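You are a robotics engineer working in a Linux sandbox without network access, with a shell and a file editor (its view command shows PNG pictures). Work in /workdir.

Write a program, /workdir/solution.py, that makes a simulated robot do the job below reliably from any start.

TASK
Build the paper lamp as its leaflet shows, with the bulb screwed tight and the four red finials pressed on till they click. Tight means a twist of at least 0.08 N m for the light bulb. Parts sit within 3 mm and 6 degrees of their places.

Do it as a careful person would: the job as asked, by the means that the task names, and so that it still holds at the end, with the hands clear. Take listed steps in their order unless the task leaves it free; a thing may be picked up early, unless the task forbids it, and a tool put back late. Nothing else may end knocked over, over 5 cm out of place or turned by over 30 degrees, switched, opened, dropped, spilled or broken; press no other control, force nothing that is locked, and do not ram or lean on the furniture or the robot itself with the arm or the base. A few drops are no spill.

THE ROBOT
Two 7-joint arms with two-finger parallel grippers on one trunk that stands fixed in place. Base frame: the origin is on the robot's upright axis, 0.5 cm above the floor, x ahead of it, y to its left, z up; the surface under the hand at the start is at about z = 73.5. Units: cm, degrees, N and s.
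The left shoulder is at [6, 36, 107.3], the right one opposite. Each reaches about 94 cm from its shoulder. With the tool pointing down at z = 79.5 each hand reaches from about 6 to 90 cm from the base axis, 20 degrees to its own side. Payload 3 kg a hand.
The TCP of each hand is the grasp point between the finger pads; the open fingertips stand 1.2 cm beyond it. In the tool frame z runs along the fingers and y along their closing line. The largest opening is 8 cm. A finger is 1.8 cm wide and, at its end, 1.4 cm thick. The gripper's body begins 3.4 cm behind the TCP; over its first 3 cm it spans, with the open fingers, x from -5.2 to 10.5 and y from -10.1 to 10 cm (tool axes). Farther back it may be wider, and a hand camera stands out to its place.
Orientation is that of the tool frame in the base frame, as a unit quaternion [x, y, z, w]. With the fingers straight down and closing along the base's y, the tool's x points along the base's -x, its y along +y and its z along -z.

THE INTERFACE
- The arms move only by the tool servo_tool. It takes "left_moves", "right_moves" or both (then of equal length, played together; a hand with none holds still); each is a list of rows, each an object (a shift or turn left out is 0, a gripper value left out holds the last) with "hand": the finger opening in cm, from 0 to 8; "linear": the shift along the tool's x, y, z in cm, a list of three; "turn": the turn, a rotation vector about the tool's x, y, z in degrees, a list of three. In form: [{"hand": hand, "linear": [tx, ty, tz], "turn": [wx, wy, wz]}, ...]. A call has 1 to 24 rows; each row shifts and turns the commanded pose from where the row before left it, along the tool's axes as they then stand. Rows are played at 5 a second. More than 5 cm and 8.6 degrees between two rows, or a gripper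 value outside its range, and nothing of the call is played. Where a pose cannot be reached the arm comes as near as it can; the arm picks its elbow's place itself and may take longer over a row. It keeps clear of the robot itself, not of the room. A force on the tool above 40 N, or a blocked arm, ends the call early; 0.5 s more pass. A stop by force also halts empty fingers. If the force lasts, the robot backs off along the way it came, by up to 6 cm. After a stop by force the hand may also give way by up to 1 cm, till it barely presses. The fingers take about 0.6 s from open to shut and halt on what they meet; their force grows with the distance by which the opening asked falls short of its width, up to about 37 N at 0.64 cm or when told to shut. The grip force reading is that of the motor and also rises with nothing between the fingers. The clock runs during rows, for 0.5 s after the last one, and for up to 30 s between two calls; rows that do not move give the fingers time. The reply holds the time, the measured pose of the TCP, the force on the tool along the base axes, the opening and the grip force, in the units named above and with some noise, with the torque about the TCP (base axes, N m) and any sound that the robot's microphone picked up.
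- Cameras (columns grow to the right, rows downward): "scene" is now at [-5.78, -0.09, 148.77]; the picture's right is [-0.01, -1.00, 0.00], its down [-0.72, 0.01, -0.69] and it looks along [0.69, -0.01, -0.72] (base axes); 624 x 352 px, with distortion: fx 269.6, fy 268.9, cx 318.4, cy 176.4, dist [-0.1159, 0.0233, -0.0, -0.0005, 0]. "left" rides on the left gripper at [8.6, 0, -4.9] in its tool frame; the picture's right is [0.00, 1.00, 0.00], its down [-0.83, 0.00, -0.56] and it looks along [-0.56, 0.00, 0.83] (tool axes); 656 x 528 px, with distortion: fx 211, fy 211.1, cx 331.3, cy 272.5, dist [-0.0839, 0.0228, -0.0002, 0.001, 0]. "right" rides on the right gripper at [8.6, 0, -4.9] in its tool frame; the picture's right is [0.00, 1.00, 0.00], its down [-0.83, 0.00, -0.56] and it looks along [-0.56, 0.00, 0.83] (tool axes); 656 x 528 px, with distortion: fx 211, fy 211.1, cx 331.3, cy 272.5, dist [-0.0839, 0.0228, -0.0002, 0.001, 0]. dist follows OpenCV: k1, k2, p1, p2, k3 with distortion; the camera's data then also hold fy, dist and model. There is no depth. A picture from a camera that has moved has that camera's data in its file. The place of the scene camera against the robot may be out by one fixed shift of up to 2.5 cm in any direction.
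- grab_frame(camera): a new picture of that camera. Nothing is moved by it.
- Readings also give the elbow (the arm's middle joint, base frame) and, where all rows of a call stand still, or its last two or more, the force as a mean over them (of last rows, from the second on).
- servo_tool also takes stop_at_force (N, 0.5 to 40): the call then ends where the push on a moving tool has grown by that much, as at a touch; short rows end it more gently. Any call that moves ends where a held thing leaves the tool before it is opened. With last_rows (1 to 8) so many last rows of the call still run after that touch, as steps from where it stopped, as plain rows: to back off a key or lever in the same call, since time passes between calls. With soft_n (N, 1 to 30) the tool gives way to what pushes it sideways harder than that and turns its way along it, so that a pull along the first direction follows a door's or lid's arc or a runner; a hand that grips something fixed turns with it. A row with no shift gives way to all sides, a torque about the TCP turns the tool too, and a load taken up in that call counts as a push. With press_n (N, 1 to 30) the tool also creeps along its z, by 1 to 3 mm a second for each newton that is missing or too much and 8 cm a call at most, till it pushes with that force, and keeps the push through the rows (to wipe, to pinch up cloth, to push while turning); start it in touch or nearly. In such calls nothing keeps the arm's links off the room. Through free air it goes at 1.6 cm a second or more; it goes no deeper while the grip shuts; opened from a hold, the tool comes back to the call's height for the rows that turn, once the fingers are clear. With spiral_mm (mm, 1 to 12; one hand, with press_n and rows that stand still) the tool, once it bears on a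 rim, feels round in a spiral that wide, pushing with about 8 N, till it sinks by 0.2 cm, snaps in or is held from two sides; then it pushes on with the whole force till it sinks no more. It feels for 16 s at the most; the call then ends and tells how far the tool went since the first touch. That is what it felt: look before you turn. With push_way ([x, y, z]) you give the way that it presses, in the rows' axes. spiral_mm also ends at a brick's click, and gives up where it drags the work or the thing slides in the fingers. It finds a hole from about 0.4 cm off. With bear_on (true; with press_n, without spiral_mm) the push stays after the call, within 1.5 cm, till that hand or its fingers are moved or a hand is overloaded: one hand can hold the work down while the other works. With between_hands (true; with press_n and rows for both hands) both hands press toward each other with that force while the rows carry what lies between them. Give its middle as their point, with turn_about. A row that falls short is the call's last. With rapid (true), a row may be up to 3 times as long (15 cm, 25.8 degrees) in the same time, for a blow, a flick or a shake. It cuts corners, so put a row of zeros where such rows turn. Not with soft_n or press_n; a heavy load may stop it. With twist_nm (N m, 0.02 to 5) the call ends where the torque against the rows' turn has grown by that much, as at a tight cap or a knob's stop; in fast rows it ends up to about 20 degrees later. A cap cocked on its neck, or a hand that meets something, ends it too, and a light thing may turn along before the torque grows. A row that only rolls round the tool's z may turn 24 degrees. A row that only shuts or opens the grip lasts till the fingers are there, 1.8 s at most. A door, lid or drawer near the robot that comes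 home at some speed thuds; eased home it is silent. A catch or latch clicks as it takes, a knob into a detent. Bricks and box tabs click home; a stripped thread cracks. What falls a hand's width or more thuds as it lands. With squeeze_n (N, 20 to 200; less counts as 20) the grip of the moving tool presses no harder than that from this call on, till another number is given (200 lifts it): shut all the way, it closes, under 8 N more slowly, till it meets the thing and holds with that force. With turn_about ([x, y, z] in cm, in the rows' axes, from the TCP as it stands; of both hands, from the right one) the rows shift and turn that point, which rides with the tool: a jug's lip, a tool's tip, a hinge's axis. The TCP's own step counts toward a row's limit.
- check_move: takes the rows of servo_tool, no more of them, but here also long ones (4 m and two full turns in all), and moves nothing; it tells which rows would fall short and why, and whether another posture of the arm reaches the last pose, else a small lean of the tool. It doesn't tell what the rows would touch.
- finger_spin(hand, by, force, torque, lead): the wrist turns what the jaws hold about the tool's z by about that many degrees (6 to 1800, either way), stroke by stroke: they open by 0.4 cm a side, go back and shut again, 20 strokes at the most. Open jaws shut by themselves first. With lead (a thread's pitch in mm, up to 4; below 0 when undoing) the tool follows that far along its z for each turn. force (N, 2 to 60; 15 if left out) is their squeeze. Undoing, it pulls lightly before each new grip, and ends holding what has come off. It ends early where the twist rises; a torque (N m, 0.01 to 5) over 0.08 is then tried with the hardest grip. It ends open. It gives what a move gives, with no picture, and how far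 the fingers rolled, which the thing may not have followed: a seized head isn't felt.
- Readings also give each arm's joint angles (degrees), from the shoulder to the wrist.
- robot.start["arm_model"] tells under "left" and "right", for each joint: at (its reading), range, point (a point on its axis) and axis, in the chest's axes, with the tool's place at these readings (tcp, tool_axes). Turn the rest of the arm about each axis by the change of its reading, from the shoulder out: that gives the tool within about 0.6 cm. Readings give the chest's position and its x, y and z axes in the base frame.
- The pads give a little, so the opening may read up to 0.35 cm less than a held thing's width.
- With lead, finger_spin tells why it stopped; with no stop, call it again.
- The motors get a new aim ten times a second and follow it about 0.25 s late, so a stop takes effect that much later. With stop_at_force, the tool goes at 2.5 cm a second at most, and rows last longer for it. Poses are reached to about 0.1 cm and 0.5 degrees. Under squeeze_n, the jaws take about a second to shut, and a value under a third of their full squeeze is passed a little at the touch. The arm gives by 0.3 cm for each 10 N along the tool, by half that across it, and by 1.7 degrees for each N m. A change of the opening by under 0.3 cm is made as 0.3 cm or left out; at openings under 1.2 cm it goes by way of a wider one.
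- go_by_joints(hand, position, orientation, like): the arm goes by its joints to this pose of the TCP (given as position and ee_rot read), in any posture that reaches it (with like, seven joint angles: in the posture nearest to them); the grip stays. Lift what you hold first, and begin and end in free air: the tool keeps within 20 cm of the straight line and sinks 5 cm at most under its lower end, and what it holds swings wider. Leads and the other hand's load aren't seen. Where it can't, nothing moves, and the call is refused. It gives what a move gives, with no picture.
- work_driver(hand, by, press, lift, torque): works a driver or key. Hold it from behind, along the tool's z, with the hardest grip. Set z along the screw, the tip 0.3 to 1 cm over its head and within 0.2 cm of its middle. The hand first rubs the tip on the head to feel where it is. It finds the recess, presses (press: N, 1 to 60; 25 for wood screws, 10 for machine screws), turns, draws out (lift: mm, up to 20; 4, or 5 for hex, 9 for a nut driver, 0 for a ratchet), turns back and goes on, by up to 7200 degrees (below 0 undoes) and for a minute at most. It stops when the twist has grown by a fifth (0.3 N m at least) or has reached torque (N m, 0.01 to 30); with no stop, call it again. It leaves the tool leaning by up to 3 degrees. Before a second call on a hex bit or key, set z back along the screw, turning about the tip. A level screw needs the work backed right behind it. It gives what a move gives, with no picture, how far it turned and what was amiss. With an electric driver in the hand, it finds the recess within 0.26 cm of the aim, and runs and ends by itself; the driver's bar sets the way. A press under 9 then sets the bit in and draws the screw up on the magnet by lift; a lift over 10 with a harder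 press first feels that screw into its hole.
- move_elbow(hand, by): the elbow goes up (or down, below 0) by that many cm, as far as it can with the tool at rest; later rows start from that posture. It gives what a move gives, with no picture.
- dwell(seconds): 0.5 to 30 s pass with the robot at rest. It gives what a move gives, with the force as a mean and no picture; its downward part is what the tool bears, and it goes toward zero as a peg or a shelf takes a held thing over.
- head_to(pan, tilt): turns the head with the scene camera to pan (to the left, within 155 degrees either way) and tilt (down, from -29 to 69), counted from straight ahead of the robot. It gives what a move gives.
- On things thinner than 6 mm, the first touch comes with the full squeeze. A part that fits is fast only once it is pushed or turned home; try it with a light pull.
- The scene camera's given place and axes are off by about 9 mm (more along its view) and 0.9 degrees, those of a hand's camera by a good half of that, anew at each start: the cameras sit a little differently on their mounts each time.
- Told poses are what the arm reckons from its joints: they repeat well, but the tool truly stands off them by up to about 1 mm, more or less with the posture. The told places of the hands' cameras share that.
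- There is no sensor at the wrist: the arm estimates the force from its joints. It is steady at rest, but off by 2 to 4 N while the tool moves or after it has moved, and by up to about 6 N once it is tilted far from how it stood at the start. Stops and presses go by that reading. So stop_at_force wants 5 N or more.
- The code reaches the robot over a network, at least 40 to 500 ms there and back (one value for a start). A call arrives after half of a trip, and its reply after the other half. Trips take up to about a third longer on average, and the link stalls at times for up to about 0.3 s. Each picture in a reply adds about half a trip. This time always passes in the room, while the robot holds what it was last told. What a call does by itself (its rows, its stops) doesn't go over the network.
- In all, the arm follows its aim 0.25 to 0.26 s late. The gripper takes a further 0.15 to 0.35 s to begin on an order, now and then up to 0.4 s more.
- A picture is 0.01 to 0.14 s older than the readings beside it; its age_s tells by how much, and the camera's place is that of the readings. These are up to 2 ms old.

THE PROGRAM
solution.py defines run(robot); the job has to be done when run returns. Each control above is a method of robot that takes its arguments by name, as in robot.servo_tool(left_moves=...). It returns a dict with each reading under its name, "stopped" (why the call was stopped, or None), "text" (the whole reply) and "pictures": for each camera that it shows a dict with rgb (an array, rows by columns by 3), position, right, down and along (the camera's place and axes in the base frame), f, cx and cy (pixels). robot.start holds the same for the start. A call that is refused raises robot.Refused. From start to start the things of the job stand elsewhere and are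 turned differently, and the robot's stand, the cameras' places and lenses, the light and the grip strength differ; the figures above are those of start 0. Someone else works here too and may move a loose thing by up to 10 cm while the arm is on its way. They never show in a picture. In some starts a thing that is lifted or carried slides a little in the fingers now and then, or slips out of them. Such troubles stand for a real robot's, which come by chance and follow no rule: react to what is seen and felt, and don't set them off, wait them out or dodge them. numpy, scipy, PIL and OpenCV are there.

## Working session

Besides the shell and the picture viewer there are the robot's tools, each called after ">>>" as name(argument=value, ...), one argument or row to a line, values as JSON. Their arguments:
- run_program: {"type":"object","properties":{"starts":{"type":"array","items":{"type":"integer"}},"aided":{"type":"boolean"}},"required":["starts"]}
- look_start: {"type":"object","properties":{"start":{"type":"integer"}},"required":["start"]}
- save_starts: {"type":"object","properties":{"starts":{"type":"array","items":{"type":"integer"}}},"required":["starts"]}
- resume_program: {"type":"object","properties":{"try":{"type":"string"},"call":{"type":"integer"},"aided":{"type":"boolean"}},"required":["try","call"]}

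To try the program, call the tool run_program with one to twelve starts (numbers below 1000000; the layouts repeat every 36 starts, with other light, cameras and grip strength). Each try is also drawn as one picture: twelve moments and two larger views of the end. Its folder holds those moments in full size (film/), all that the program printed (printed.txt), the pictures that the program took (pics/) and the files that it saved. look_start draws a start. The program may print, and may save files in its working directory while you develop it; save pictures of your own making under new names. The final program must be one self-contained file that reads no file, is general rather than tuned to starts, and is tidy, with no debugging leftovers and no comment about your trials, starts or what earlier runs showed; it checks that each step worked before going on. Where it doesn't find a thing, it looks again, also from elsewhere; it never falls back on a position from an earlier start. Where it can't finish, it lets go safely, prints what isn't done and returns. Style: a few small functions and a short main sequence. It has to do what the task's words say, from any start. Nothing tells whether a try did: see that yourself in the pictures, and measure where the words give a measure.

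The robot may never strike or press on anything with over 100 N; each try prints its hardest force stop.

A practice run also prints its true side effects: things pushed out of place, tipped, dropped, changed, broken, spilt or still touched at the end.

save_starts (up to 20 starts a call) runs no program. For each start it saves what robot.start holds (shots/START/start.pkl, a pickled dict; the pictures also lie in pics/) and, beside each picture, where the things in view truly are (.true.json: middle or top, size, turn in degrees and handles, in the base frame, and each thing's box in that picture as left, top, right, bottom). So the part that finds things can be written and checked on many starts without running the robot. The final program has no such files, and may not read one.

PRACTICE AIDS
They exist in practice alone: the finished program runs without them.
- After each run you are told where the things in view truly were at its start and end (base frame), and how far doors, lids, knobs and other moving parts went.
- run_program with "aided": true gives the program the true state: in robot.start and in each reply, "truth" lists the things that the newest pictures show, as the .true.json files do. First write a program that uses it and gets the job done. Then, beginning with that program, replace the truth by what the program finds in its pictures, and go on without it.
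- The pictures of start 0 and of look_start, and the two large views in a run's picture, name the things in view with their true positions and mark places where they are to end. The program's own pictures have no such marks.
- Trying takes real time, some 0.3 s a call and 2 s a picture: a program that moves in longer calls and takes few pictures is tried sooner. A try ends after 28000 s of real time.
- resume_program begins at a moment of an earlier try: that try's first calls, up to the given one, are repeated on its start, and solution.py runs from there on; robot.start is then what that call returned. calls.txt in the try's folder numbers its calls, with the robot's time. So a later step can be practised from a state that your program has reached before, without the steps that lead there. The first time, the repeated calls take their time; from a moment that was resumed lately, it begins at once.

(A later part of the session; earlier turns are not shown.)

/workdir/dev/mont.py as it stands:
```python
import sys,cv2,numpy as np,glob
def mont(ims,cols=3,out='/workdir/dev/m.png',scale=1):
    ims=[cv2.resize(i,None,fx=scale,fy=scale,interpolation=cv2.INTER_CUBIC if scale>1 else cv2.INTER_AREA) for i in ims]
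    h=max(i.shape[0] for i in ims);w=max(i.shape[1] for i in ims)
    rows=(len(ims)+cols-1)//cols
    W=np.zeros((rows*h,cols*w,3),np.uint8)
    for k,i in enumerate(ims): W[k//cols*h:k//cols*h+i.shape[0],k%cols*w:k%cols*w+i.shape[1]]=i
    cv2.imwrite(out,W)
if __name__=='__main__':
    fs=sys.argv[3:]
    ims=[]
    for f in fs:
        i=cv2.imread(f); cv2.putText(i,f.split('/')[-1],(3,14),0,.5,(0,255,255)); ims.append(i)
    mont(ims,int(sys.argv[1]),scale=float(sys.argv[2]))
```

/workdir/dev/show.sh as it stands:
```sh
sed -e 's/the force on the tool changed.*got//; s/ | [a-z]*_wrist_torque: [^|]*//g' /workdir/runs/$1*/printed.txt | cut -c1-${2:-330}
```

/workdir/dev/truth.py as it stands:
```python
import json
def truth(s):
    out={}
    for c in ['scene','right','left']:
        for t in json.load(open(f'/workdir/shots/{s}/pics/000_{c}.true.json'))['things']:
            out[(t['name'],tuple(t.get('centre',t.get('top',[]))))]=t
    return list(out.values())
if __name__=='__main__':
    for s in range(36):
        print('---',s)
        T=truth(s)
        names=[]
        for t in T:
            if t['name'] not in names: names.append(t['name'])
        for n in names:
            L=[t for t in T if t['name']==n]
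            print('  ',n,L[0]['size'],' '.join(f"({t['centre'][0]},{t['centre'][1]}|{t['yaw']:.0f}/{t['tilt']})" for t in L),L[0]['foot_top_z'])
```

```bash
cd /workdir && python3 dev/truth.py | head -150
```

```text
--- 0
   lamp plinth [18.0, 18.0, 5.3] (64.8,0.0|-159/0) [74.4, 79.7]
   grooved post [2.4, 2.4, 18.9] (78.5,37.3|-82/0) (79.4,31.2|8/0) (80.3,25.1|8/0) (81.2,18.9|-82/0) [74.5, 93.4]
   paper panel [10.9, 0.6, 14.9] (80.2,-12.7|-172/2) (81.0,-18.2|-172/2) (81.8,-23.8|-172/2) (82.6,-29.3|-172/2) [74.4, 89.3]
   top frame [15.6, 15.6, 1.4] (63.2,39.7|-44/0) [74.4, 75.8]
   light bulb [3.7, 3.7, 6.6] (70.4,24.2|82/77) [73.0, 78.8]
   red finial [2.2, 2.2, 2.5] (72.1,18.1|120/0) (61.1,-16.3|-156/0) (64.3,-34.2|90/0) (87.3,-12.9|-81/0) [74.4, 76.9]
   blue work board [76.0, 34.0, 2.5] (71.8,3.0|-82/0) [73.5, 76.0]
--- 1
   lamp plinth [18.0, 18.0, 5.3] (69.8,3.6|-90/0) [75.7, 81.0]
   grooved post [2.4, 2.4, 18.9] (77.4,36.5|-90/0) (77.4,30.3|0/0) (77.4,24.1|0/0) (77.3,17.9|-90/0) [75.8, 94.7]
   paper panel [10.9, 0.6, 14.9] (71.7,-13.2|180/2) (71.7,-18.8|180/2) (71.6,-24.4|180/2) (71.6,-30.0|180/2) [75.7, 90.6]
   top frame [15.6, 15.6, 1.4] (56.4,38.4|-104/0) [75.7, 77.1]
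   light bulb [3.7, 3.7, 6.6] (54.4,4.8|-100/76) [74.6, 79.8]
   red finial [2.2, 2.2, 2.5] (65.4,-33.1|-62/0) (52.3,-1.1|-148/0) (58.5,-17.1|-54/0) (80.2,-26.4|44/0) [75.7, 78.2]
   blue work board [76.0, 34.0, 2.5] (65.8,3.6|-90/0) [74.8, 77.3]
--- 2
   lamp plinth [18.0, 18.0, 5.3] (60.6,-8.9|-97/0) [73.9, 79.2]
   grooved post [2.4, 2.4, 18.9] (71.9,23.0|-97/0) (71.2,16.9|-7/0) (70.5,10.7|-7/0) (69.8,4.5|-97/0) [74.0, 92.9]
   paper panel [10.9, 0.6, 14.9] (60.7,-25.8|173/2) (60.0,-31.3|173/2) (59.4,-36.9|173/2) (58.7,-42.4|173/2) [73.9, 88.8]
   top frame [15.6, 15.6, 1.4] (52.9,25.8|-2/0) [73.9, 75.3]
   light bulb [3.7, 3.7, 6.6] (40.4,-8.2|28/77) [72.9, 78.0]
   red finial [2.2, 2.2, 2.5] (42.9,-19.3|94/0) (37.2,-33.2|-43/0) (48.2,-31.9|128/0) (66.9,-38.2|73/0) [73.9, 76.4]
   blue work board [76.0, 34.0, 2.5] (56.7,-8.4|-97/0) [73.0, 75.5]
--- 3
   lamp plinth [18.0, 18.0, 5.3] (70.9,13.0|-82/0) [74.3, 79.6]
   grooved post [2.4, 2.4, 18.9] (73.7,46.7|-82/0) (74.6,40.6|8/0) (75.4,34.5|8/0) (76.3,28.3|-82/0) [74.4, 93.3]
   paper panel [10.9, 0.6, 14.9] (75.3,-3.3|-172/2) (76.1,-8.8|-172/2) (76.9,-14.4|-172/2) (77.7,-19.9|-172/2) [74.3, 89.2]
   top frame [15.6, 15.6, 1.4] (54.6,42.9|55/0) [74.3, 75.7]
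   light bulb [3.7, 3.7, 6.6] (55.4,24.6|89/76) [73.2, 78.4]
   red finial [2.2, 2.2, 2.5] (56.9,-27.2|-41/0) (61.7,-26.6|-111/0) (53.2,9.0|51/0) [74.3, 76.8]
   blue work board [76.0, 34.0, 2.5] (67.0,12.4|-82/0) [73.4, 75.9]
--- 4
   lamp plinth [18.0, 18.0, 5.3] (61.1,9.8|-76/0) [75.5, 80.8]
   grooved post [2.4, 2.4, 18.9] (60.5,43.6|-76/0) (62.0,37.6|14/0) (63.4,31.5|14/0) (64.9,25.5|-76/0) [75.6, 94.5]
   paper panel [10.9, 0.6, 14.9] (67.0,-6.0|-166/2) (68.3,-11.5|-166/2) (69.7,-16.9|-166/2) (71.0,-22.4|-166/2) [75.5, 90.4]
   top frame [15.6, 15.6, 1.4] (47.3,41.8|-175/0) [75.5, 76.9]
   light bulb [3.7, 3.7, 6.6] (42.5,0.0|-171/67) [73.5, 80.1]
   red finial [2.2, 2.2, 2.5] (56.4,-2.7|-101/0) (47.9,-19.3|-84/0) (48.9,2.0|-169/0) (58.3,-11.2|78/0) [75.5, 78.0]
   blue work board [76.0, 34.0, 2.5] (57.2,8.8|-76/0) [74.6, 77.1]
--- 5
   lamp plinth [18.0, 18.0, 5.3] (64.1,4.8|-58/0) [74.6, 79.9]
   grooved post [2.4, 2.4, 18.9] (70.4,39.9|-80/0) (71.4,33.8|10/0) (72.5,27.7|10/0) (73.5,21.6|-80/0) [74.7, 93.6]
   paper panel [10.9, 0.6, 14.9] (73.3,-10.1|-170/2) (74.3,-15.6|-170/2) (75.2,-21.1|-170/2) (76.1,-26.6|-170/2) [74.6, 89.5]
   top frame [15.6, 15.6, 1.4] (50.8,34.6|-170/0) [74.6, 76.0]
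   light bulb [3.7, 3.7, 6.6] (62.9,42.3|-60/77) [73.2, 79.0]
   red finial [2.2, 2.2, 2.5] (59.9,-18.8|-141/0) (63.7,-14.5|85/0) (56.2,-25.8|-149/0) (67.6,-31.4|1/0) [74.6, 77.1]
   blue work board [76.0, 34.0, 2.5] (64.6,5.4|-80/0) [73.7, 76.2]
--- 6
   lamp plinth [18.0, 18.0, 5.3] (67.2,-4.8|-17/0) [75.1, 80.4]
   grooved post [2.4, 2.4, 18.9] (83.7,26.4|-90/0) (83.7,20.2|0/0) (83.7,14.0|0/0) (83.7,7.8|-90/0) [75.2, 94.1]
   paper panel [10.9, 0.6, 14.9] (78.1,-23.4|180/2) (78.1,-29.0|180/2) (78.1,-34.6|180/2) (78.1,-40.2|180/2) [75.1, 90.0]
   top frame [15.6, 15.6, 1.4] (67.7,20.9|-90/0) [75.1, 76.5]
   light bulb [3.7, 3.7, 6.6] (68.2,-19.5|-11/77) [73.7, 79.5]
   red finial [2.2, 2.2, 2.5] (57.1,-41.0|56/0) (70.4,-46.5|-40/0) (77.3,-46.7|-97/0) (57.9,-33.4|-119/0) [75.1, 77.6]
   blue work board [76.0, 34.0, 2.5] (72.2,-6.6|-90/0) [74.2, 76.7]
--- 7
   lamp plinth [18.0, 18.0, 5.3] (67.7,4.1|96/0) [75.8, 81.1]
   grooved post [2.4, 2.4, 18.9] (70.5,40.0|-81/0) (71.5,33.9|9/0) (72.5,27.7|9/0) (73.5,21.6|-81/0) [75.9, 94.8]
   paper panel [10.9, 0.6, 14.9] (73.1,-10.0|-171/2) (74.0,-15.6|-171/2) (74.9,-21.1|-171/2) (75.8,-26.6|-171/2) [75.8, 90.7]
   top frame [15.6, 15.6, 1.4] (55.6,39.1|42/0) [75.8, 77.2]
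   light bulb [3.7, 3.7, 6.6] (53.1,-5.5|7/77) [74.4, 80.2]
   red finial [2.2, 2.2, 2.5] (54.3,-16.2|138/0) (68.0,-29.6|-161/0) (53.2,-26.7|9/0) (63.1,-18.1|74/0) [75.8, 78.3]
   blue work board [76.0, 34.0, 2.5] (64.5,5.6|-81/0) [74.9, 77.4]
--- 8
   lamp plinth [18.0, 18.0, 5.3] (63.4,-15.4|-104/0) [75.0, 80.3]
   grooved post [2.4, 2.4, 18.9] (78.5,14.9|-104/0) (77.1,8.9|-14/0) (75.6,2.9|-14/0) (74.1,-3.2|-104/0) [75.1, 94.0]
   paper panel [10.9, 0.6, 14.9] (61.4,-32.1|166/2) (60.1,-37.6|166/2) (58.8,-43.0|166/2) (57.4,-48.5|166/2) [75.0, 89.9]
   top frame [15.6, 15.6, 1.4] (58.1,20.9|140/0) [75.0, 76.4]
   light bulb [3.7, 3.7, 6.6] (86.6,7.5|61/76) [72.4, 78.8]
   red finial [2.2, 2.2, 2.5] (43.6,-10.8|-74/0) (47.9,-18.6|129/0) (67.6,-39.3|-132/0) (34.7,-47.0|-55/0) [75.0, 77.5]
   blue work board [76.0, 34.0, 2.5] (59.6,-14.4|-104/0) [74.1, 76.6]
--- 9
   lamp plinth [18.0, 18.0, 5.3] (75.6,0.5|-84/0) [75.2, 80.5]
   grooved post [2.4, 2.4, 18.9] (79.6,34.2|-84/0) (80.2,28.0|6/0) (80.9,21.8|6/0) (81.6,15.7|-84/0) [75.3, 94.2]
   paper panel [10.9, 0.6, 14.9] (79.4,-15.9|-174/2) (80.0,-21.5|-174/2) (80.6,-27.0|-174/2) (81.2,-32.6|-174/2) [75.2, 90.1]
   top frame [15.6, 15.6, 1.4] (67.1,34.7|-81/0) [75.2, 76.6]
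   light bulb [3.7, 3.7, 6.6] (61.5,-11.2|-145/76) [74.1, 79.3]
   red finial [2.2, 2.2, 2.5] (57.2,-5.1|84/0) (75.9,-35.6|127/0) (65.8,-38.4|-121/0) (70.3,-10.5|21/0) [75.2, 77.7]
   blue work board [76.0, 34.0, 2.5] (71.7,0.1|-84/0) [74.3, 76.8]
--- 10
   lamp plinth [18.0, 18.0, 5.3] (65.4,1.9|-94/0) [75.8, 81.1]
   grooved post [2.4, 2.4, 18.9] (75.1,34.4|-94/0) (74.7,28.2|-4/0) (74.3,22.0|-4/0) (73.9,15.8|-94/0) [75.9, 94.8]
   paper panel [10.9, 0.6, 14.9] (66.3,-14.9|176/2) (65.9,-20.5|176/2) (65.6,-26.1|176/2) (65.2,-31.7|176/2) [75.8, 90.7]
   top frame [15.6, 15.6, 1.4] (54.2,33.3|12/0) [75.8, 77.2]
   light bulb [3.7, 3.7, 6.6] (49.6,-6.4|163/77) [74.4, 80.2]
   red finial [2.2, 2.2, 2.5] (46.6,7.1|32/0) (60.2,-8.2|90/0) (54.3,-28.8|-25/0) (49.5,-37.0|101/0) [75.8, 78.3]
   blue work board [76.0, 34.0, 2.5] (61.5,2.2|-94/0) [74.9, 77.4]
--- 11
   lamp plinth [18.0, 18.0, 5.3] (64.3,-3.6|88/0) [74.5, 79.8]
   grooved post [2.4, 2.4, 18.9] (75.3,26.7|-91/0) (75.2,20.5|-1/0) (75.1,14.3|-1/0) (75.0,8.1|-91/0) [74.6, 93.5]
   paper panel [10.9, 0.6, 14.9] (68.9,-22.4|179/2) (68.8,-28.0|179/2) (68.7,-33.6|179/2) (68.6,-39.2|179/2) [74.5, 89.4]
   top frame [15.6, 15.6, 1.4] (58.1,31.2|74/0) [74.5, 75.9]
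   light bulb [3.7, 3.7, 6.6] (46.2,6.1|103/67) [72.5, 79.0]
   red finial [2.2, 2.2, 2.5] (46.5,-16.9|-130/0) (48.0,-4.4|56/0) [74.5, 77.0]
   blue work board [76.0, 34.0, 2.5] (63.2,-6.0|-91/0) [73.6, 76.1]
   paper lamp leaflet [42.0, 19.3, 26.5] (94.7,-12.7|-101/0) [73.6, 100.1]
--- 12
   lamp plinth [18.0, 18.0, 5.3] (72.7,-6.2|-93/0) [75.8, 81.1]
   grooved post [2.4, 2.4, 18.9] (82.0,26.3|-93/0) (81.7,20.1|-3/0) (81.4,14.0|-3/0) (81.0,7.8|-93/0) [75.9, 94.8]
   paper panel [10.9, 0.6, 14.9] (73.8,-23.0|177/2) (73.5,-28.6|177/2) (73.2,-34.2|177/2) (72.9,-39.8|177/2) [75.8, 90.7]
   top frame [15.6, 15.6, 1.4] (62.3,26.6|-58/0) [75.8, 77.2]
   light bulb [3.7, 3.7, 6.6] (88.2,25.2|64/63) [73.7, 80.3]
   red finial [2.2, 2.2, 2.5] (77.1,-16.7|-104/0) (53.7,-15.7|-10/0) (54.4,-3.7|-83/0) (59.8,-42.3|37/0) [75.8, 78.3]
   blue work board [76.0, 34.0, 2.5] (68.7,-6.0|-93/0) [74.9, 77.4]
--- 13
   lamp plinth [18.0, 18.0, 5.3] (63.5,-4.6|-87/0) [75.5, 80.8]
   grooved post [2.4, 2.4, 18.9] (69.2,28.8|-87/0) (69.5,22.6|3/0) (69.9,16.4|3/0) (70.2,10.2|-87/0) [75.6, 94.5]
   paper panel [10.9, 0.6, 14.9] (66.5,-21.2|-177/2) (66.8,-26.8|-177/2) (67.1,-32.4|-177/2) (67.4,-38.0|-177/2) [75.5, 90.4]
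   top frame [15.6, 15.6, 1.4] (54.5,30.1|-57/0) [75.5, 76.9]
   light bulb [3.7, 3.7, 6.6] (49.6,-22.4|-29/76) [74.4, 79.6]
   red finial [2.2, 2.2, 2.5] (43.7,2.5|-59/0) (56.8,-25.9|52/0) (45.2,-37.7|163/0) (48.6,-32.7|-10/0) [75.5, 78.0]
   blue work board [76.0, 34.0, 2.5] (59.5,-4.8|-87/0) [74.6, 77.1]
--- 14
   lamp plinth [18.0, 18.0, 5.3] (69.5,9.6|-74/0) [74.4, 79.7]
   grooved post [2.4, 2.4, 18.9] (71.3,42.2|-81/0) (72.3,36.1|9/0) (73.3,29.9|9/0) (74.3,23.8|-81/0) [74.5, 93.4]
   paper panel [10.9, 0.6, 14.9] (74.0,-7.8|-171/2) (74.9,-13.4|-171/2) (75.8,-18.9|-171/2) (76.7,-24.4|-171/2) [74.4, 89.3]
   top frame [15.6, 15.6, 1.4] (51.1,36.8|135/0) [74.4, 75.8]
   light bulb [3.7, 3.7, 6.6] (57.3,-11.7|-73/76) [73.3, 78.5]
   red finial [2.2, 2.2, 2.5] (80.0,-3.8|-93/0) (52.7,17.1|-100/0) (64.7,-20.0|74/0) (77.1,-25.6|0/0) [74.4, 76.9]
   blue work board [76.0, 34.0, 2.5] (65.3,7.7|-81/0) [73.5, 76.0]
--- 15
   lamp plinth [18.0, 18.0, 5.3] (69.1,-0.8|-89/0) [75.6, 80.9]
   grooved post [2.4, 2.4, 18.9] (76.0,32.3|-89/0) (76.1,26.1|1/0) (76.2,19.9|1/0) (76.3,13.7|-89/0) [75.7, 94.6]
   paper panel [10.9, 0.6, 14.9] (71.4,-17.5|-179/2) (71.5,-23.1|-179/2) (71.6,-28.7|-179/2) (71.7,-34.3|-179/2) [75.6, 90.5]
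   top frame [15.6, 15.6, 1.4] (60.1,31.0|-174/0) [75.6, 77.0]
   light bulb [3.7, 3.7, 6.6] (51.2,-3.1|-124/77) [74.2, 79.9]
   red finial [2.2, 2.2, 2.5] (49.6,-12.3|-78/0) (60.9,-26.3|-141/0) (58.3,-11.6|-142/0) (61.9,-30.9|-18/0) [75.6, 78.1]
   blue work board [76.0, 34.0, 2.5] (65.1,-0.9|-89/0) [74.7, 77.2]
--- 16
   lamp plinth [18.0, 18.0, 5.3] (62.8,-12.5|-102/0) [74.8, 80.1]
   grooved post [2.4, 2.4, 18.9] (77.2,18.1|-102/0) (75.8,12.1|-12/0) (74.5,6.0|-12/0) (73.2,0.0|-102/0) [74.9, 93.8]
   paper panel [10.9, 0.6, 14.9] (61.2,-29.3|168/2) (60.0,-34.8|168/2) (58.8,-40.2|168/2) (57.6,-45.7|168/2) [74.8, 89.7]
   top frame [15.6, 15.6, 1.4] (53.7,17.1|179/0) [74.8, 76.2]
   light bulb [3.7, 3.7, 6.6] (47.3,-10.8|-77/76) [73.7, 78.9]
   red finial [2.2, 2.2, 2.5] (72.0,-17.7|-6/0) (38.0,-31.7|-44/0) (42.6,-42.9|-79/0) (45.1,-18.2|-159/0) [74.8, 77.3]
   blue work board [76.0, 34.0, 2.5] (58.9,-11.6|-102/0) [73.9, 76.4]
--- 17
   lamp plinth [18.0, 18.0, 5.3] (65.3,6.8|176/0) [75.8, 81.1]
   grooved post [2.4, 2.4, 18.9] (70.9,42.7|-81/0) (72.0,36.6|9/0) (73.0,30.5|9/0) (74.0,24.4|-81/0) [75.9, 94.8]
   paper panel [10.9, 0.6, 14.9] (73.7,-7.3|-171/2) (74.6,-12.8|-171/2) (75.6,-18.3|-171/2) (76.5,-23.8|-171/2) [75.8, 90.7]
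   top frame [15.6, 15.6, 1.4] (50.8,40.7|127/0) [75.8, 77.2]
   light bulb [3.7, 3.7, 6.6] (65.8,24.5|106/77) [74.4, 80.2]
   red finial [2.2, 2.2, 2.5] (47.0,20.8|-84/0) (50.3,6.2|68/0) (69.6,-28.7|-64/0) [75.8, 78.3]
   blue work board [76.0, 34.0, 2.5] (65.0,8.3|-81/0) [74.9, 77.4]
--- 18
   lamp plinth [18.0, 18.0, 5.3] (67.7,11.0|93/0) [75.5, 80.8]
   grooved post [2.4, 2.4, 18.9] (71.9,42.4|-85/0) (72.4,36.2|5/0) (72.9,30.0|5/0) (73.4,23.8|-85/0) [75.6, 94.5]
   paper panel [10.9, 0.6, 14.9] (70.5,-7.7|-175/2) (71.0,-13.3|-175/2) (71.4,-18.8|-175/2) (71.9,-24.4|-175/2) [75.5, 90.4]
   top frame [15.6, 15.6, 1.4] (50.9,44.7|-16/0) [75.5, 76.9]
```

```bash
cd /workdir && python3 dev/lay.py
```

```text
0 B(71.8,3.0,8) P(-7,-2|193) F(-3,38|308) L(2,21|74/77) r(2,15) r(-13,-18) r(-13,-36) r(13,-18)  set()
1 B(65.8,3.6,0) P(4,0|270) F(-9,35|256) L(-11,1|260/76) r(-0,-37) r(-14,-5) r(-7,-21) r(14,-30)  set()
2 B(56.7,-8.4,-7) P(4,-0|270) F(-8,33|5) L(-16,-2|35/77) r(-12,-13) r(-16,-27) r(-6,-24) r(14,-28)  set()
3 B(67.0,12.4,8) P(4,0|270) F(-8,32|47) L(-10,14|81/76) r(-16,-38) r(-11,-38) r(-14,-1)  set()
4 B(57.2,8.8,14) P(4,0|270) F(-2,34|171) L(-16,-5|175/67) r(-4,-11) r(-16,-25) r(-10,-5) r(-4,-20)  set()
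5 B(64.6,5.4,10) P(-1,-1|292) F(-9,31|180) L(5,37|290/77) r(-9,-23) r(-4,-19) r(-14,-29) r(-3,-37)  set()
6 B(72.2,-6.6,0) P(-5,2|343) F(-4,28|270) L(-4,-13|349/77) r(-15,-34) r(-2,-40) r(5,-40) r(-14,-27)  set()
7 B(64.5,5.6,9) P(3,-2|87) F(-4,34|33) L(-13,-9|358/77) r(-13,-20) r(-2,-35) r(-16,-30) r(-5,-23)  set()
8 B(59.6,-14.4,-14) P(4,-0|270) F(-10,34|154) L(21,28|75/76) r(-16,-0) r(-10,-7) r(14,-22) r(-16,-38)  set()
9 B(71.7,0.1,6) P(4,-0|270) F(-1,35|273) L(-11,-10|209/76) r(-15,-4) r(0,-36) r(-10,-38) r(-3,-10)  set()
10 B(61.5,2.2,-4) P(4,-0|270) F(-9,31|16) L(-11,-9|167/77) r(-15,4) r(-1,-10) r(-5,-31) r(-9,-40)  set()
11 B(63.2,-6.0,-1) P(1,2|89) F(-6,37|75) L(-17,12|104/67) r(-17,-11) r(-15,1) leaf(32,-6|260)  set()
12 B(68.7,-6.0,-3) P(4,0|270) F(-8,32|305) L(18,32|67/63) r(9,-10) r(-14,-10) r(-14,2) r(-7,-37)  set()
13 B(59.5,-4.8,3) P(4,-0|270) F(-3,35|300) L(-11,-17|328/76) r(-15,8) r(-4,-21) r(-16,-32) r(-12,-27)  set()
14 B(65.3,7.7,9) P(4,1|277) F(-9,31|126) L(-11,-18|278/76) r(13,-14) r(-11,11) r(-5,-27) r(6,-35)  set()
15 B(65.1,-0.9,1) P(4,0|270) F(-4,32|185) L(-14,-2|235/77) r(-16,-11) r(-5,-25) r(-7,-11) r(-4,-30)  set()
16 B(58.9,-11.6,-12) P(4,-0|270) F(-11,27|191) L(-12,-2|295/76) r(14,-3) r(-16,-24) r(-9,-34) r(-12,-9)  set()
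17 B(65.0,8.3,9) P(0,-2|167) F(-9,34|118) L(3,16|97/77) r(-16,15) r(-15,0) r(-1,-37)  set()
18 B(63.2,8.5,5) P(5,2|88) F(-9,37|339) L(-9,19|202/77) r(-12,-13) r(-15,6) r(-5,-25) leaf(30,-10|273)  set()
19 B(61.8,12.7,10) P(5,-3|0) F(-9,34|50) L(5,10|183/76) r(-6,9) r(-4,-34) r(-15,-5) r(-0,-43)  set()
20 B(68.1,20.1,13) P(4,-0|270) F(-9,35|12) L(-12,20|267/77) r(-16,-24) r(-14,1) r(-6,-24) r(-4,-34)  set()
21 B(73.7,-5.1,1) P(-4,0|98) F(-3,35|255) L(-5,-13|124/77) r(-9,-31) r(-1,-35) r(-14,-33) r(-9,-36)  set()
22 B(45.2,1.8,6) P(4,-0|270) F(-4,37|245) L(-12,6|150/76) r(-6,-34) r(-11,-9) r(-10,-5) r(-11,-26) leaf(32,1|259)  set()
23 B(58.8,6.9,5) P(-4,-2|358) F(-9,34|159) L(-5,10|18/76) r(-16,-21) r(-16,-7) r(-3,-40) leaf(28,6|271)  set()
24 B(71.3,-11.3,-1) P(4,-0|270) F(-7,33|14) L(-16,3|120/67) r(-12,7) r(-4,-16) r(5,-35) r(4,-12)  set()
25 B(61.9,10.4,12) P(4,-0|270) F(-3,38|248) L(-11,9|90/77) r(1,-37) r(-16,-8) r(-13,-5) r(-14,-11)  set()
26 B(56.7,0.1,0) P(-4,-2|89) F(-12,34|188) L(16,32|285/77) r(-5,-28) r(-4,-33) r(12,-8) r(-7,-40)  set()
27 B(65.2,-5.2,-9) P(3,-2|100) F(-5,26|21) L(-12,9|264/77) r(-15,-25) r(-13,3) r(-16,-12) r(-10,-8)  set()
28 B(57.6,7.8,13) P(-11,-0|355) F(-1,33|171) L(3,13|230/77) r(-7,-13) r(2,1) r(-5,-28)  set()
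29 B(61.5,-4.8,-5) P(-10,0|84) F(-8,32|213) L(3,16|74/77) r(10,4) r(6,-36) r(-16,-31) leaf(28,-2|269)  set()
30 B(66.2,6.7,6) P(4,0|270) F(-8,34|52) L(1,14|345/77) r(-17,-18) r(-5,-32) r(-14,-32) r(-12,-39)  set()
31 B(56.8,-20.3,-14) P(4,0|270) F(-5,29|282) L(-15,0|152/76) r(-4,-33) r(3,-12) r(-14,-16) r(-15,-32)  set()
32 B(59.4,5.5,-6) P(4,0|270) F(-5,31|243) L(-15,-2|19/77) r(-15,-6) r(-9,-36) r(-13,-22) r(-14,-35)  set()
33 B(55.6,-20.8,-14) P(4,2|355) F(-5,28|16) L(-11,3|322/77) r(4,-40) r(-5,-26) r(-16,-3) r(-4,-14)  set()
34 B(70.4,-7.9,0) P(-4,2|174) F(-2,30|8) L(-12,18|154/77) r(-16,-18) r(-16,-9) r(-1,-40)  set()
35 B(62.8,-0.4,-3) P(4,0|270) F(-6,38|137) L(-13,15|102/77) r(7,-37) r(-5,-24) r(-11,7) r(-14,-12)  set()
```

View /workdir/dev/m.png

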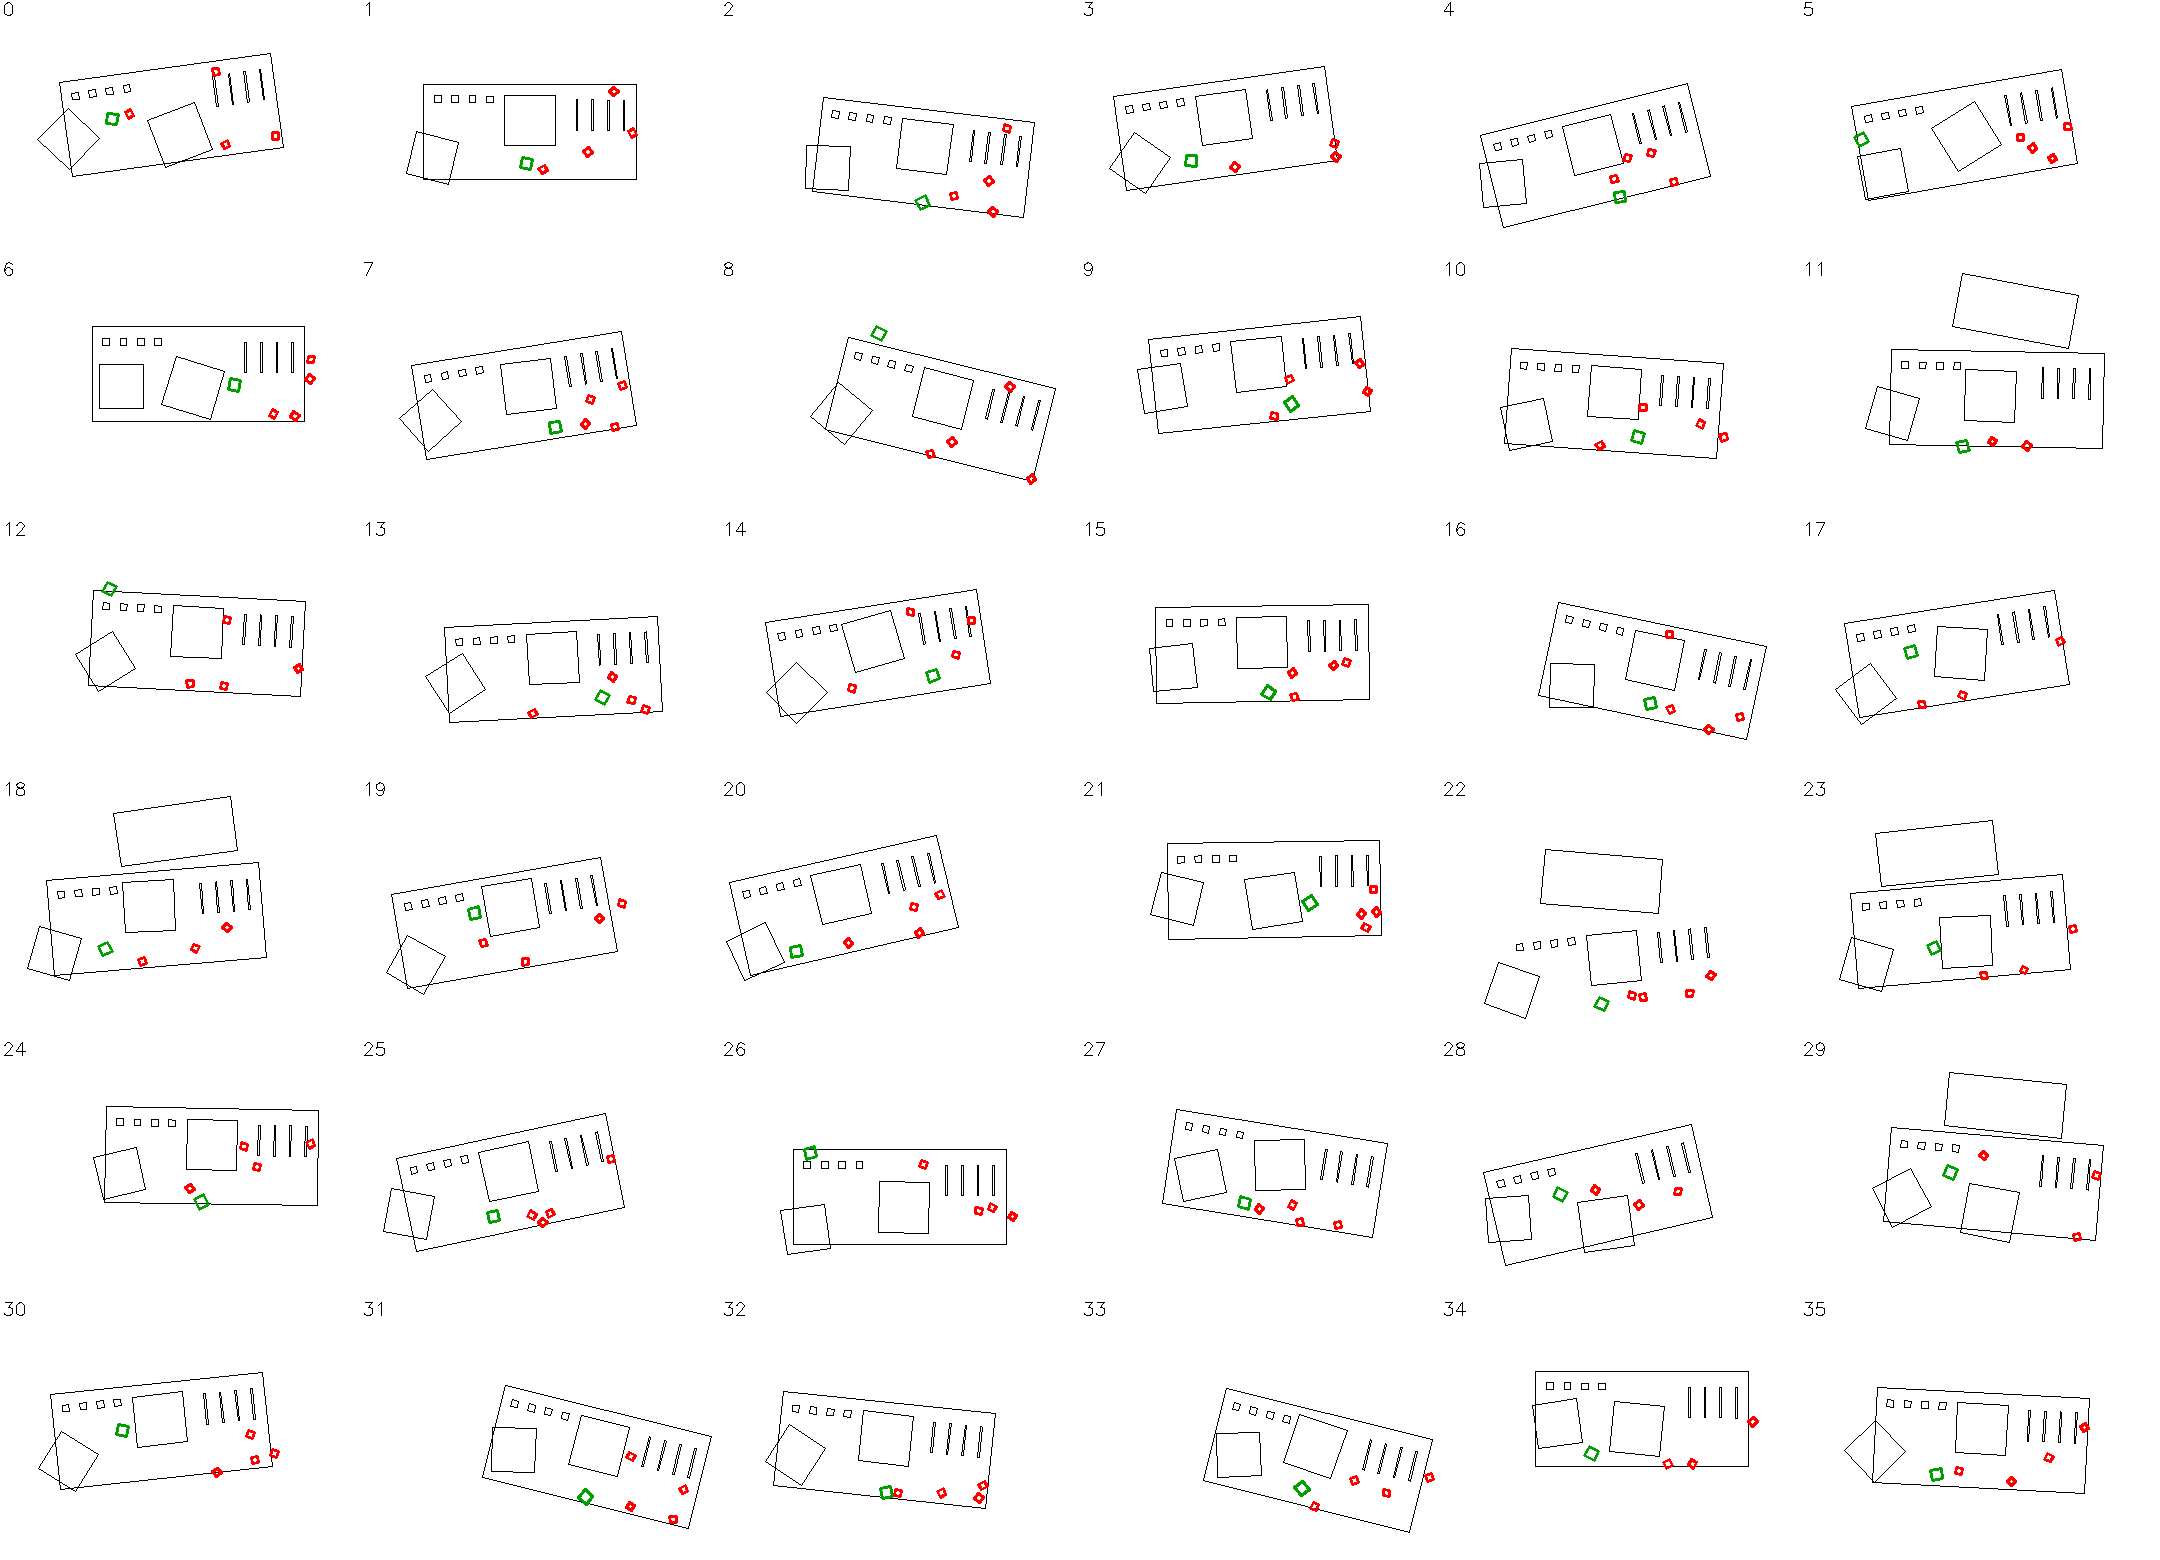

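```bash
cd /workdir && cut -c1-140 runs/009_start1/calls.txt | sed -n 70,135p; sh dev/show.sh 009 260 | tail -70
```

```text
70 120.2 s servo_tool
71 121.6 s servo_tool
72 122.7 s servo_tool
73 126.2 s servo_tool
74 128.7 s servo_tool
75 130.0 s servo_tool
76 130.9 s servo_tool
77 133.0 s servo_tool
78 135.9 s servo_tool
79 137.6 s servo_tool
80 139.0 s servo_tool
81 143.1 s servo_tool
82 144.5 s servo_tool
83 145.6 s servo_tool
84 145.8 s grab_frame
85 148.8 s servo_tool
86 150.9 s servo_tool
87 152.1 s servo_tool
88 152.3 s grab_frame
89 154.3 s servo_tool
90 155.7 s servo_tool
91 155.9 s grab_frame
92 157.3 s servo_tool
93 157.6 s grab_frame
94 159.2 s servo_tool
95 160.1 s servo_tool
96 162.4 s servo_tool
97 163.3 s servo_tool
98 164.2 s servo_tool
99 164.5 s grab_frame
100 164.8 s grab_frame
101 170.6 s servo_tool
102 173.5 s servo_tool
103 179.6 s servo_tool
104 179.8 s grab_frame
105 181.2 s servo_tool
106 182.3 s servo_tool
107 182.6 s grab_frame
108 184.8 s servo_tool
109 186.0 s servo_tool
110 186.2 s grab_frame
111 188.2 s servo_tool
112 189.6 s servo_tool
113 189.8 s grab_frame
114 191.2 s servo_tool
115 191.5 s grab_frame
116 193.1 s servo_tool
117 196.2 s servo_tool
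118 198.0 s servo_tool
119 199.3 s servo_tool
120 200.6 s servo_tool
121 200.8 s grab_frame
122 201.2 s grab_frame
123 203.7 s servo_tool
go left [75.99  9.74 92.5 ] err [-0.02  0.01  0.67] [-0.16  0.   -0.2 ] F [1.4, -0.8, 1.2] w 2.39 stopped in row 17 (left hand):  t 100.3 []
   >> clock: 100.3 | left_position: [75.97, 9.75, 93.17] | left_contact_force: [1.4, -0.8, 1.2]| left_grip_width: 2.39 | left_grip_force: 30.2 | right_position: [50.01, -29.98, 105.06] | right_contact_force: [-0.8, -1.9, 1.5]| right_grip_width: 7.99 | right_gr
go left [75.97  9.75 93.17] err [0. 0. 0.] [0. 0. 0.] F [1.4, -1.0, 1.2] w 4.5 None t 101.4 []
go left [75.99  9.74 99.7 ] err [ 0.   -0.05 -0.07] [-0.24  0.08 -0.2 ] F [0.8, -0.1, -0.5] w 4.5 None t 102.5 []
go left [77.45 30.33 98.7 ] err [-0.12  0.05  0.17] [ 0.11 -0.12  0.79] F [0.6, -0.5, -0.2] w 4.19 None t 105.7 []
go left [77.45 30.33 91.5 ] err [ 0.04 -0.03  0.01] [ 0.23 -0.23 -0.58] F [-0.3, -0.3, -1.1] w 4.19 None t 107.4 []
go left [77.49 30.3  91.51] err [ 0.    0.03 -0.02] [-0.11  0.12  0.11] F [-0.3, -0.3, -1.1] w 2.41 None t 108.7 []
go left [77.45 30.33 95.7 ] err [-0.08  0.07 -0.06] [ 0.23 -0.    0.11] F [0.8, -0.2, -1.1] w 2.41 None t 109.7 []
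go left [ 70.45  30.33 105.7 ] err [ 0.02 -0.02  0.  ] [-0.34  0.   -0.01] F [0.5, -0.6, -0.5] w 2.41 None t 111.8 []
go left [ 60.49  -2.56 105.7 ] err [ 0.06  0.1  -0.07] [-0.23  0.   -0.01] F [-0.3, 0.3, -1.2] w 2.41 None t 114.8 []
go left [63.49 -2.56 95.1 ] err [-0.   -0.07  0.03] [ 0.23 -0.   -0.01] F [0.9, -0.5, -0.8] w 2.39 None t 117.3 []
go left [63.49 -2.56 95.1 ] err [-0.01  0.04  0.02] [ 0.23 -0.   -0.01] F [0.7, -0.7, -1.1] w 2.39 None t 118.7 []
go left [63.49 -2.56 92.5 ] err [0.02 0.05 2.26] [ 0.23  0.11 -0.01] F [0.7, -0.7, 0.8] w 2.41 stopped in row 4 (left hand):  t 120.2 []
   >> clock: 120.2 | left_position: [63.51, -2.51, 94.76] | left_contact_force: [0.7, -0.7, 0.8]| left_grip_width: 2.41 | left_grip_force: 30.3 | right_position: [50.0, -29.97, 105.06] | right_contact_force: [-1.3, -1.2, -1.9]| right_grip_width: 7.99 | right_g
go left [63.51 -2.51 94.76] err [0. 0. 0.] [-0.   -0.11 -0.  ] F [0.6, -0.7, 0.4] w 4.52 None t 121.6 []
go left [63.49 -2.56 99.7 ] err [-0.08  0.   -0.05] [-0.23  0.12 -0.01] F [1.3, 0.5, -0.8] w 4.52 None t 122.7 []
go left [77.5  36.53 98.7 ] err [ 0.06 -0.17  0.12] [ 0.23 -0.23 -0.12] F [0.8, -0.3, 0.1] w 4.21 None t 126.2 []
go left [77.5  36.53 91.5 ] err [0.02 0.09 0.02] [-0.34  0.23 -0.12] F [0.5, 0.1, 0.0] w 4.21 None t 128.7 []
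go left [77.52 36.62 91.52] err [0.   0.02 0.  ] [-0.11  0.    0.  ] F [0.5, 0.0, 0.1] w 2.39 None t 130.0 []
go left [77.5  36.53 95.7 ] err [-0.11 -0.01 -0.03] [ 0.23 -0.12  0.34] F [1.9, -0.5, -1.7] w 2.39 None t 130.9 []
go left [ 70.5   36.53 105.7 ] err [ 0.08 -0.01  0.04] [ 0.23 -0.12 -0.12] F [1.4, -0.9, -1.1] w 2.39 None t 133.0 []
go left [ 60.59   9.84 105.7 ] err [0.06 0.   0.08] [-0.23  0.23 -0.01] F [0.8, -0.8, -0.5] w 2.39 None t 135.9 []
go left [63.59  9.84 95.1 ] err [-0.05  0.09  0.01] [ 0.    0.   -0.01] F [0.7, -0.2, -0.3] w 2.39 None t 137.6 []
go left [63.59  9.84 95.1 ] err [-0.05 -0.01  0.01] [ 0.    0.   -0.01] F [0.6, -0.4, -0.8] w 2.39 None t 139.0 []
go left [63.59  9.84 92.5 ] err [ 0.06 -0.04  0.73] [ 0.    0.   -0.01] F [-0.1, -1.5, 0.4] w 2.39 stopped in row 17 (left hand):  t 143.1 []
   >> clock: 143.1 | left_position: [63.65, 9.8, 93.23] | left_contact_force: [-0.1, -1.5, 0.4]| left_grip_width: 2.39 | left_grip_force: 29.9 | right_position: [50.0, -29.96, 105.07] | right_contact_force: [-1.1, -1.1, -2.9]| right_grip_width: 7.99 | right_gr
go left [63.65  9.8  93.23] err [ 0.    0.   -0.01] [0. 0. 0.] F [0.0, -1.6, 0.5] w 4.5 None t 144.5 []
go left [63.59  9.84 99.7 ] err [-0.03  0.07 -0.03] [ 0.    0.   -0.01] F [1.0, -0.6, -1.3] w 4.5 None t 145.6 []
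[([63.6, 9.8, 86.9], -90.0, 0, [77.5, 96.4]), ([69.3, -2.6, 85.9], 0.0, 41, [78.0, 93.9]), ([76.4, -2.7, 87.0], 90.0, 3, [77.5, 96.5]), ([76.0, 9.7, 86.9], 179.0, 0, [77.5, 96.4])]
go left [ 55.  35. 108.] err [-0.02  0.    0.1 ] [ 0.09 -0.07 -0.21] F [-0.7, -1.0, -1.0] w 4.5 None t 148.8 []
go right [ 71.73 -13.    99.7 ] err [-0.06  0.    0.03] [-0.   -0.11  0.24] F [-2.1, -1.4, -1.0] w 2.95 None t 150.9 []
go right [ 71.73 -13.    93.2 ] err [ 0.02 -0.03  0.  ] [ 0.    0.23 -0.33] F [-1.3, 0.1, -0.7] w 2.95 None t 152.1 []
[([71.7, -13.2, 83.2], 180.0, 2, [75.7, 90.6]), ([71.7, -18.8, 83.2], 180.0, 2, [75.7, 90.6]), ([71.6, -24.4, 83.2], 180.0, 2, [75.7, 90.6]), ([71.6, -30.0, 83.2], 180.0, 2, [75.7, 90.6])]
go right [ 71.73 -13.    90.4 ] err [ 0.04 -0.04 -0.04] [-0.   -0.23  0.24] F [-0.6, 1.3, -0.6] w 2.95 None t 154.3 []
go right [ 71.77 -13.04  90.36] err [-0.01  0.   -0.02] [0. 0. 0.] F [-0.6, 1.4, -0.6] w 0.54 None t 155.7 []
   >> clock: 155.7 | left_position: [54.99, 34.89, 108.12] | left_contact_force: [0.1, -0.6, 0.3] | left_mean force: [0.08, -0.54, 0.27]| left_grip_width: 4.5 | left_grip_force: 0.1 | right_position: [71.76, -13.04, 90.34] | right_contact_force: [-0.6, 1.4, -0
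[([71.7, -13.0, 83.2], 180.0, 0, [75.7, 90.6]), ([71.7, -18.8, 83.2], 180.0, 2, [75.7, 90.6]), ([71.6, -24.4, 83.2], 180.0, 2, [75.7, 90.6]), ([71.6, -30.0, 83.2], 180.0, 2, [75.7, 90.6])]
go right [ 71.73 -13.    95.7 ] err [ 0.01 -0.02  0.01] [ 0.    0.23 -0.33] F [-0.6, 2.1, -0.9] w 0.54 None t 157.3 []
[([71.6, -13.0, 88.5], 179.0, 1, [81.0, 96.0]), ([71.7, -18.8, 83.2], 180.0, 2, [75.7, 90.6]), ([71.6, -24.4, 83.2], 180.0, 2, [75.7, 90.6]), ([71.6, -30.0, 83.2], 180.0, 2, [75.7, 90.6])]
go right [ 66.73 -13.   111.7 ] err [-0.08  0.01 -0.15] [0.   0.11 0.24] F [0.3, 0.7, -2.2] w 0.54 None t 159.2 []
go right [ 66.73 -13.   111.7 ] err [0.01 0.05 0.07] [0.   0.   0.24] F [-1.8, 0.0, -1.7] w 0.54 None t 160.1 []
go right [ 69.84   9.77 111.7 ] err [-0.45 -3.28 -0.01] [ 0.11 -0.23 -0.45] F [-0.4, 0.7, -0.9] w 0.54 None t 162.4 []
go right [ 69.84   9.77 109.1 ] err [-0.52 -3.02  2.37] [ 0.23 -0.23 -0.45] F [-0.1, 0.3, 1.2] w 0.54 None t 163.3 []
go right [ 69.84   9.77 109.1 ] err [-0.5  -2.82  2.06] [ 0.23 -0.35 -0.45] F [-1.4, 0.0, 0.6] w 0.54 None t 164.2 []
[([69.3, 7.0, 104.0], 179.0, 0, [96.5, 111.4]), ([71.7, -18.8, 83.2], 180.0, 2, [75.7, 90.6]), ([71.6, -24.4, 83.2], 180.0, 2, [75.7, 90.6]), ([71.6, -30.0, 83.2], 180.0, 2, [75.7, 90.6])]
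go right [ 69.84   9.77 107.1 ] err [-0.6  -0.63  0.08] [-0.23 -0.34  0.13] F [0.3, 0.9, -0.9] w 0.54 None t 173.5 []
   >> clock: 173.5 | left_position: [55.0, 34.89, 108.1] | left_contact_force: [0.0, -0.1, 0.5]| left_grip_width: 4.5 | left_grip_force: 0.0 | right_position: [69.24, 9.14, 107.18] | right_contact_force: [0.3, 0.9, -0.9]| right_grip_width: 0.54 | right_grip_fo
go right [69.84  9.77 92.7 ] err [-0.05 -0.2   2.35] [-0.57  0.    0.36] F [-1.0, -1.2, -2.4] w 0.58 stopped in row 19 (right hand):  t 179.6 []
   >> clock: 179.6 | left_position: [54.99, 34.88, 108.1] | left_contact_force: [-0.3, 0.0, 0.6]| left_grip_width: 4.5 | left_grip_force: 0.0 | right_position: [69.79, 9.57, 95.05] | right_contact_force: [-1.0, -1.2, -2.4]| right_grip_width: 0.58 | right_grip_
[([69.5, 9.0, 87.8], 180.0, 5, [80.2, 95.4]), ([71.7, -18.8, 83.2], 180.0, 2, [75.7, 90.6]), ([71.6, -24.4, 83.2], 180.0, 2, [75.7, 90.6]), ([71.6, -30.0, 83.2], 180.0, 2, [75.7, 90.6])]
go right [69.79  9.57 95.05] err [0.09 0.19 0.02] [ 0.46  0.11 -0.46] F [-0.8, 0.7, -1.9] w 2.97 None t 181.2 []
go right [69.84  9.77 99.7 ] err [-0.05 -0.03  0.04] [-0.11  0.12 -0.1 ] F [1.1, -0.8, -0.3] w 2.97 None t 182.3 []
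[([69.8, 3.6, 78.3], -90.0, 0, [75.7, 81.0]), ([63.6, 9.8, 86.9], -90.0, 0, [77.5, 96.4]), ([69.3, -2.6, 85.9], 0.0, 41, [78.0, 93.8]), ([76.4, -2.7, 87.0], 90.0, 3, [77.5, 96.5]), ([76.0, 9.7, 86.9], 180.0, 0, [77.5, 96.4]), ([68.1, 9.0, 86.4], -156.0, 5, [79
go right [ 71.67 -18.6   99.7 ] err [ 0.03  0.01 -0.22] [0.46 0.11 0.13] F [-0.3, 1.0, -0.6] w 2.97 None t 184.8 []
go right [ 71.67 -18.6   93.2 ] err [0.1  0.06 0.1 ] [-0.23 -0.46  0.01] F [0.1, 1.0, -0.6] w 2.97 None t 186.0 []
[([68.1, 9.0, 86.4], -156.0, 5, [79.0, 93.9]), ([71.7, -18.8, 83.2], 180.0, 2, [75.7, 90.6]), ([71.6, -24.4, 83.2], 180.0, 2, [75.7, 90.6]), ([71.6, -30.0, 83.2], 180.0, 2, [75.7, 90.6])]
go right [ 71.67 -18.6   90.4 ] err [-0.04 -0.02 -0.03] [ 0.23 -0.    0.01] F [-0.2, 0.7, -0.3] w 2.97 None t 188.2 []
go right [ 71.63 -18.62  90.37] err [ 0.01 -0.03 -0.01] [0. 0. 0.] F [-0.5, 1.0, -0.7] w 0.54 None t 189.6 []
   >> clock: 189.6 | left_position: [54.99, 34.88, 108.1] | left_contact_force: [0.8, -0.6, -0.2] | left_mean force: [0.7, -0.52, -0.26]| left_grip_width: 4.5 | left_grip_force: 0.0 | right_position: [71.64, -18.65, 90.36] | right_contact_force: [-0.5, 1.0, -0
[([68.1, 9.0, 86.4], -156.0, 5, [79.0, 93.9]), ([71.7, -18.6, 83.2], 180.0, 0, [75.7, 90.6]), ([71.6, -24.4, 83.2], 180.0, 2, [75.7, 90.6]), ([71.6, -30.0, 83.2], 180.0, 2, [75.7, 90.6])]
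go right [ 71.67 -18.6   95.7 ] err [0.02 0.   0.05] [-0.34  0.46  0.01] F [0.0, -0.2, -1.8] w 0.49 None t 191.2 []
[([68.1, 9.0, 86.4], -156.0, 5, [79.0, 93.9]), ([71.7, -18.6, 87.6], 179.0, 0, [80.1, 95.1]), ([71.6, -24.4, 83.2], 180.0, 2, [75.7, 90.6]), ([71.6, -30.0, 83.2], 180.0, 2, [75.7, 90.6])]
go right [ 66.67 -18.6  111.7 ] err [-0.07 -0.05 -0.16] [ 0.23 -0.23  0.01] F [-0.6, 0.0, -2.0] w 0.49 None t 193.1 []
go right [ 66.67 -18.6  111.7 ] err [-0.03  0.05  0.04] [-0.08 -0.08  0.05] F [-1.1, 0.2, -0.1] w 0.49 None t 196.2 []
go right [ 63.66   3.65 111.7 ] err [-0.   -0.04  0.07] [-0.08 -0.08 -0.19] F [-0.8, 0.8, -1.0] w 0.49 None t 198.0 []
go right [ 63.66   3.65 109.1 ] err [ 0.04 -0.01  0.02] [ 0.16 -0.    0.38] F [-0.6, -0.8, -0.1] w 0.49 None t 199.3 []
go right [ 63.66   3.65 109.1 ] err [ 0.03 -0.02  0.  ] [ 0.24  0.08 -0.11] F [-1.9, -1.2, 3.1] w 0.49 None t 200.6 []
[([67.9, 9.4, 86.4], -156.0, 9, [79.0, 93.8]), ([63.5, 4.1, 101.0], -91.0, 4, [93.2, 108.7]), ([71.6, -24.4, 83.2], 180.0, 2, [75.7, 90.6]), ([71.6, -30.0, 83.2], 180.0, 2, [75.7, 90.6])]
go right [ 63.66   3.65 107.1 ] err [ 0.03 -0.08  1.64] [-0.16  0.   -0.11] F [-1.9, -1.5, -0.2] w 0.5 stopped in row 8 (right hand):  t 203.7 []
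   >> clock: 203.7 | left_position: [54.98, 34.86, 108.11] | left_contact_force: [-0.1, -1.1, -0.9]| left_grip_width: 4.5 | left_grip_force: 0.0 | right_position: [63.69, 3.57, 108.74] | right_contact_force: [-1.9, -1.5, -0.2]| right_grip_width: 0.5 | right_gr
```

```bash
cd /workdir && python3 - <<'E'
import pickle,sys,cv2,numpy as np
sys.path.insert(0,'dev')
from mont import mont
D=pickle.load(open('runs/009_start1/views.pkl','rb'))
mont([np.asarray(D[i]['pic']['rgb'])[...,::-1].copy() for i in (0,1,3,4,5,7)],3)
E
```

```text
(no output)
```

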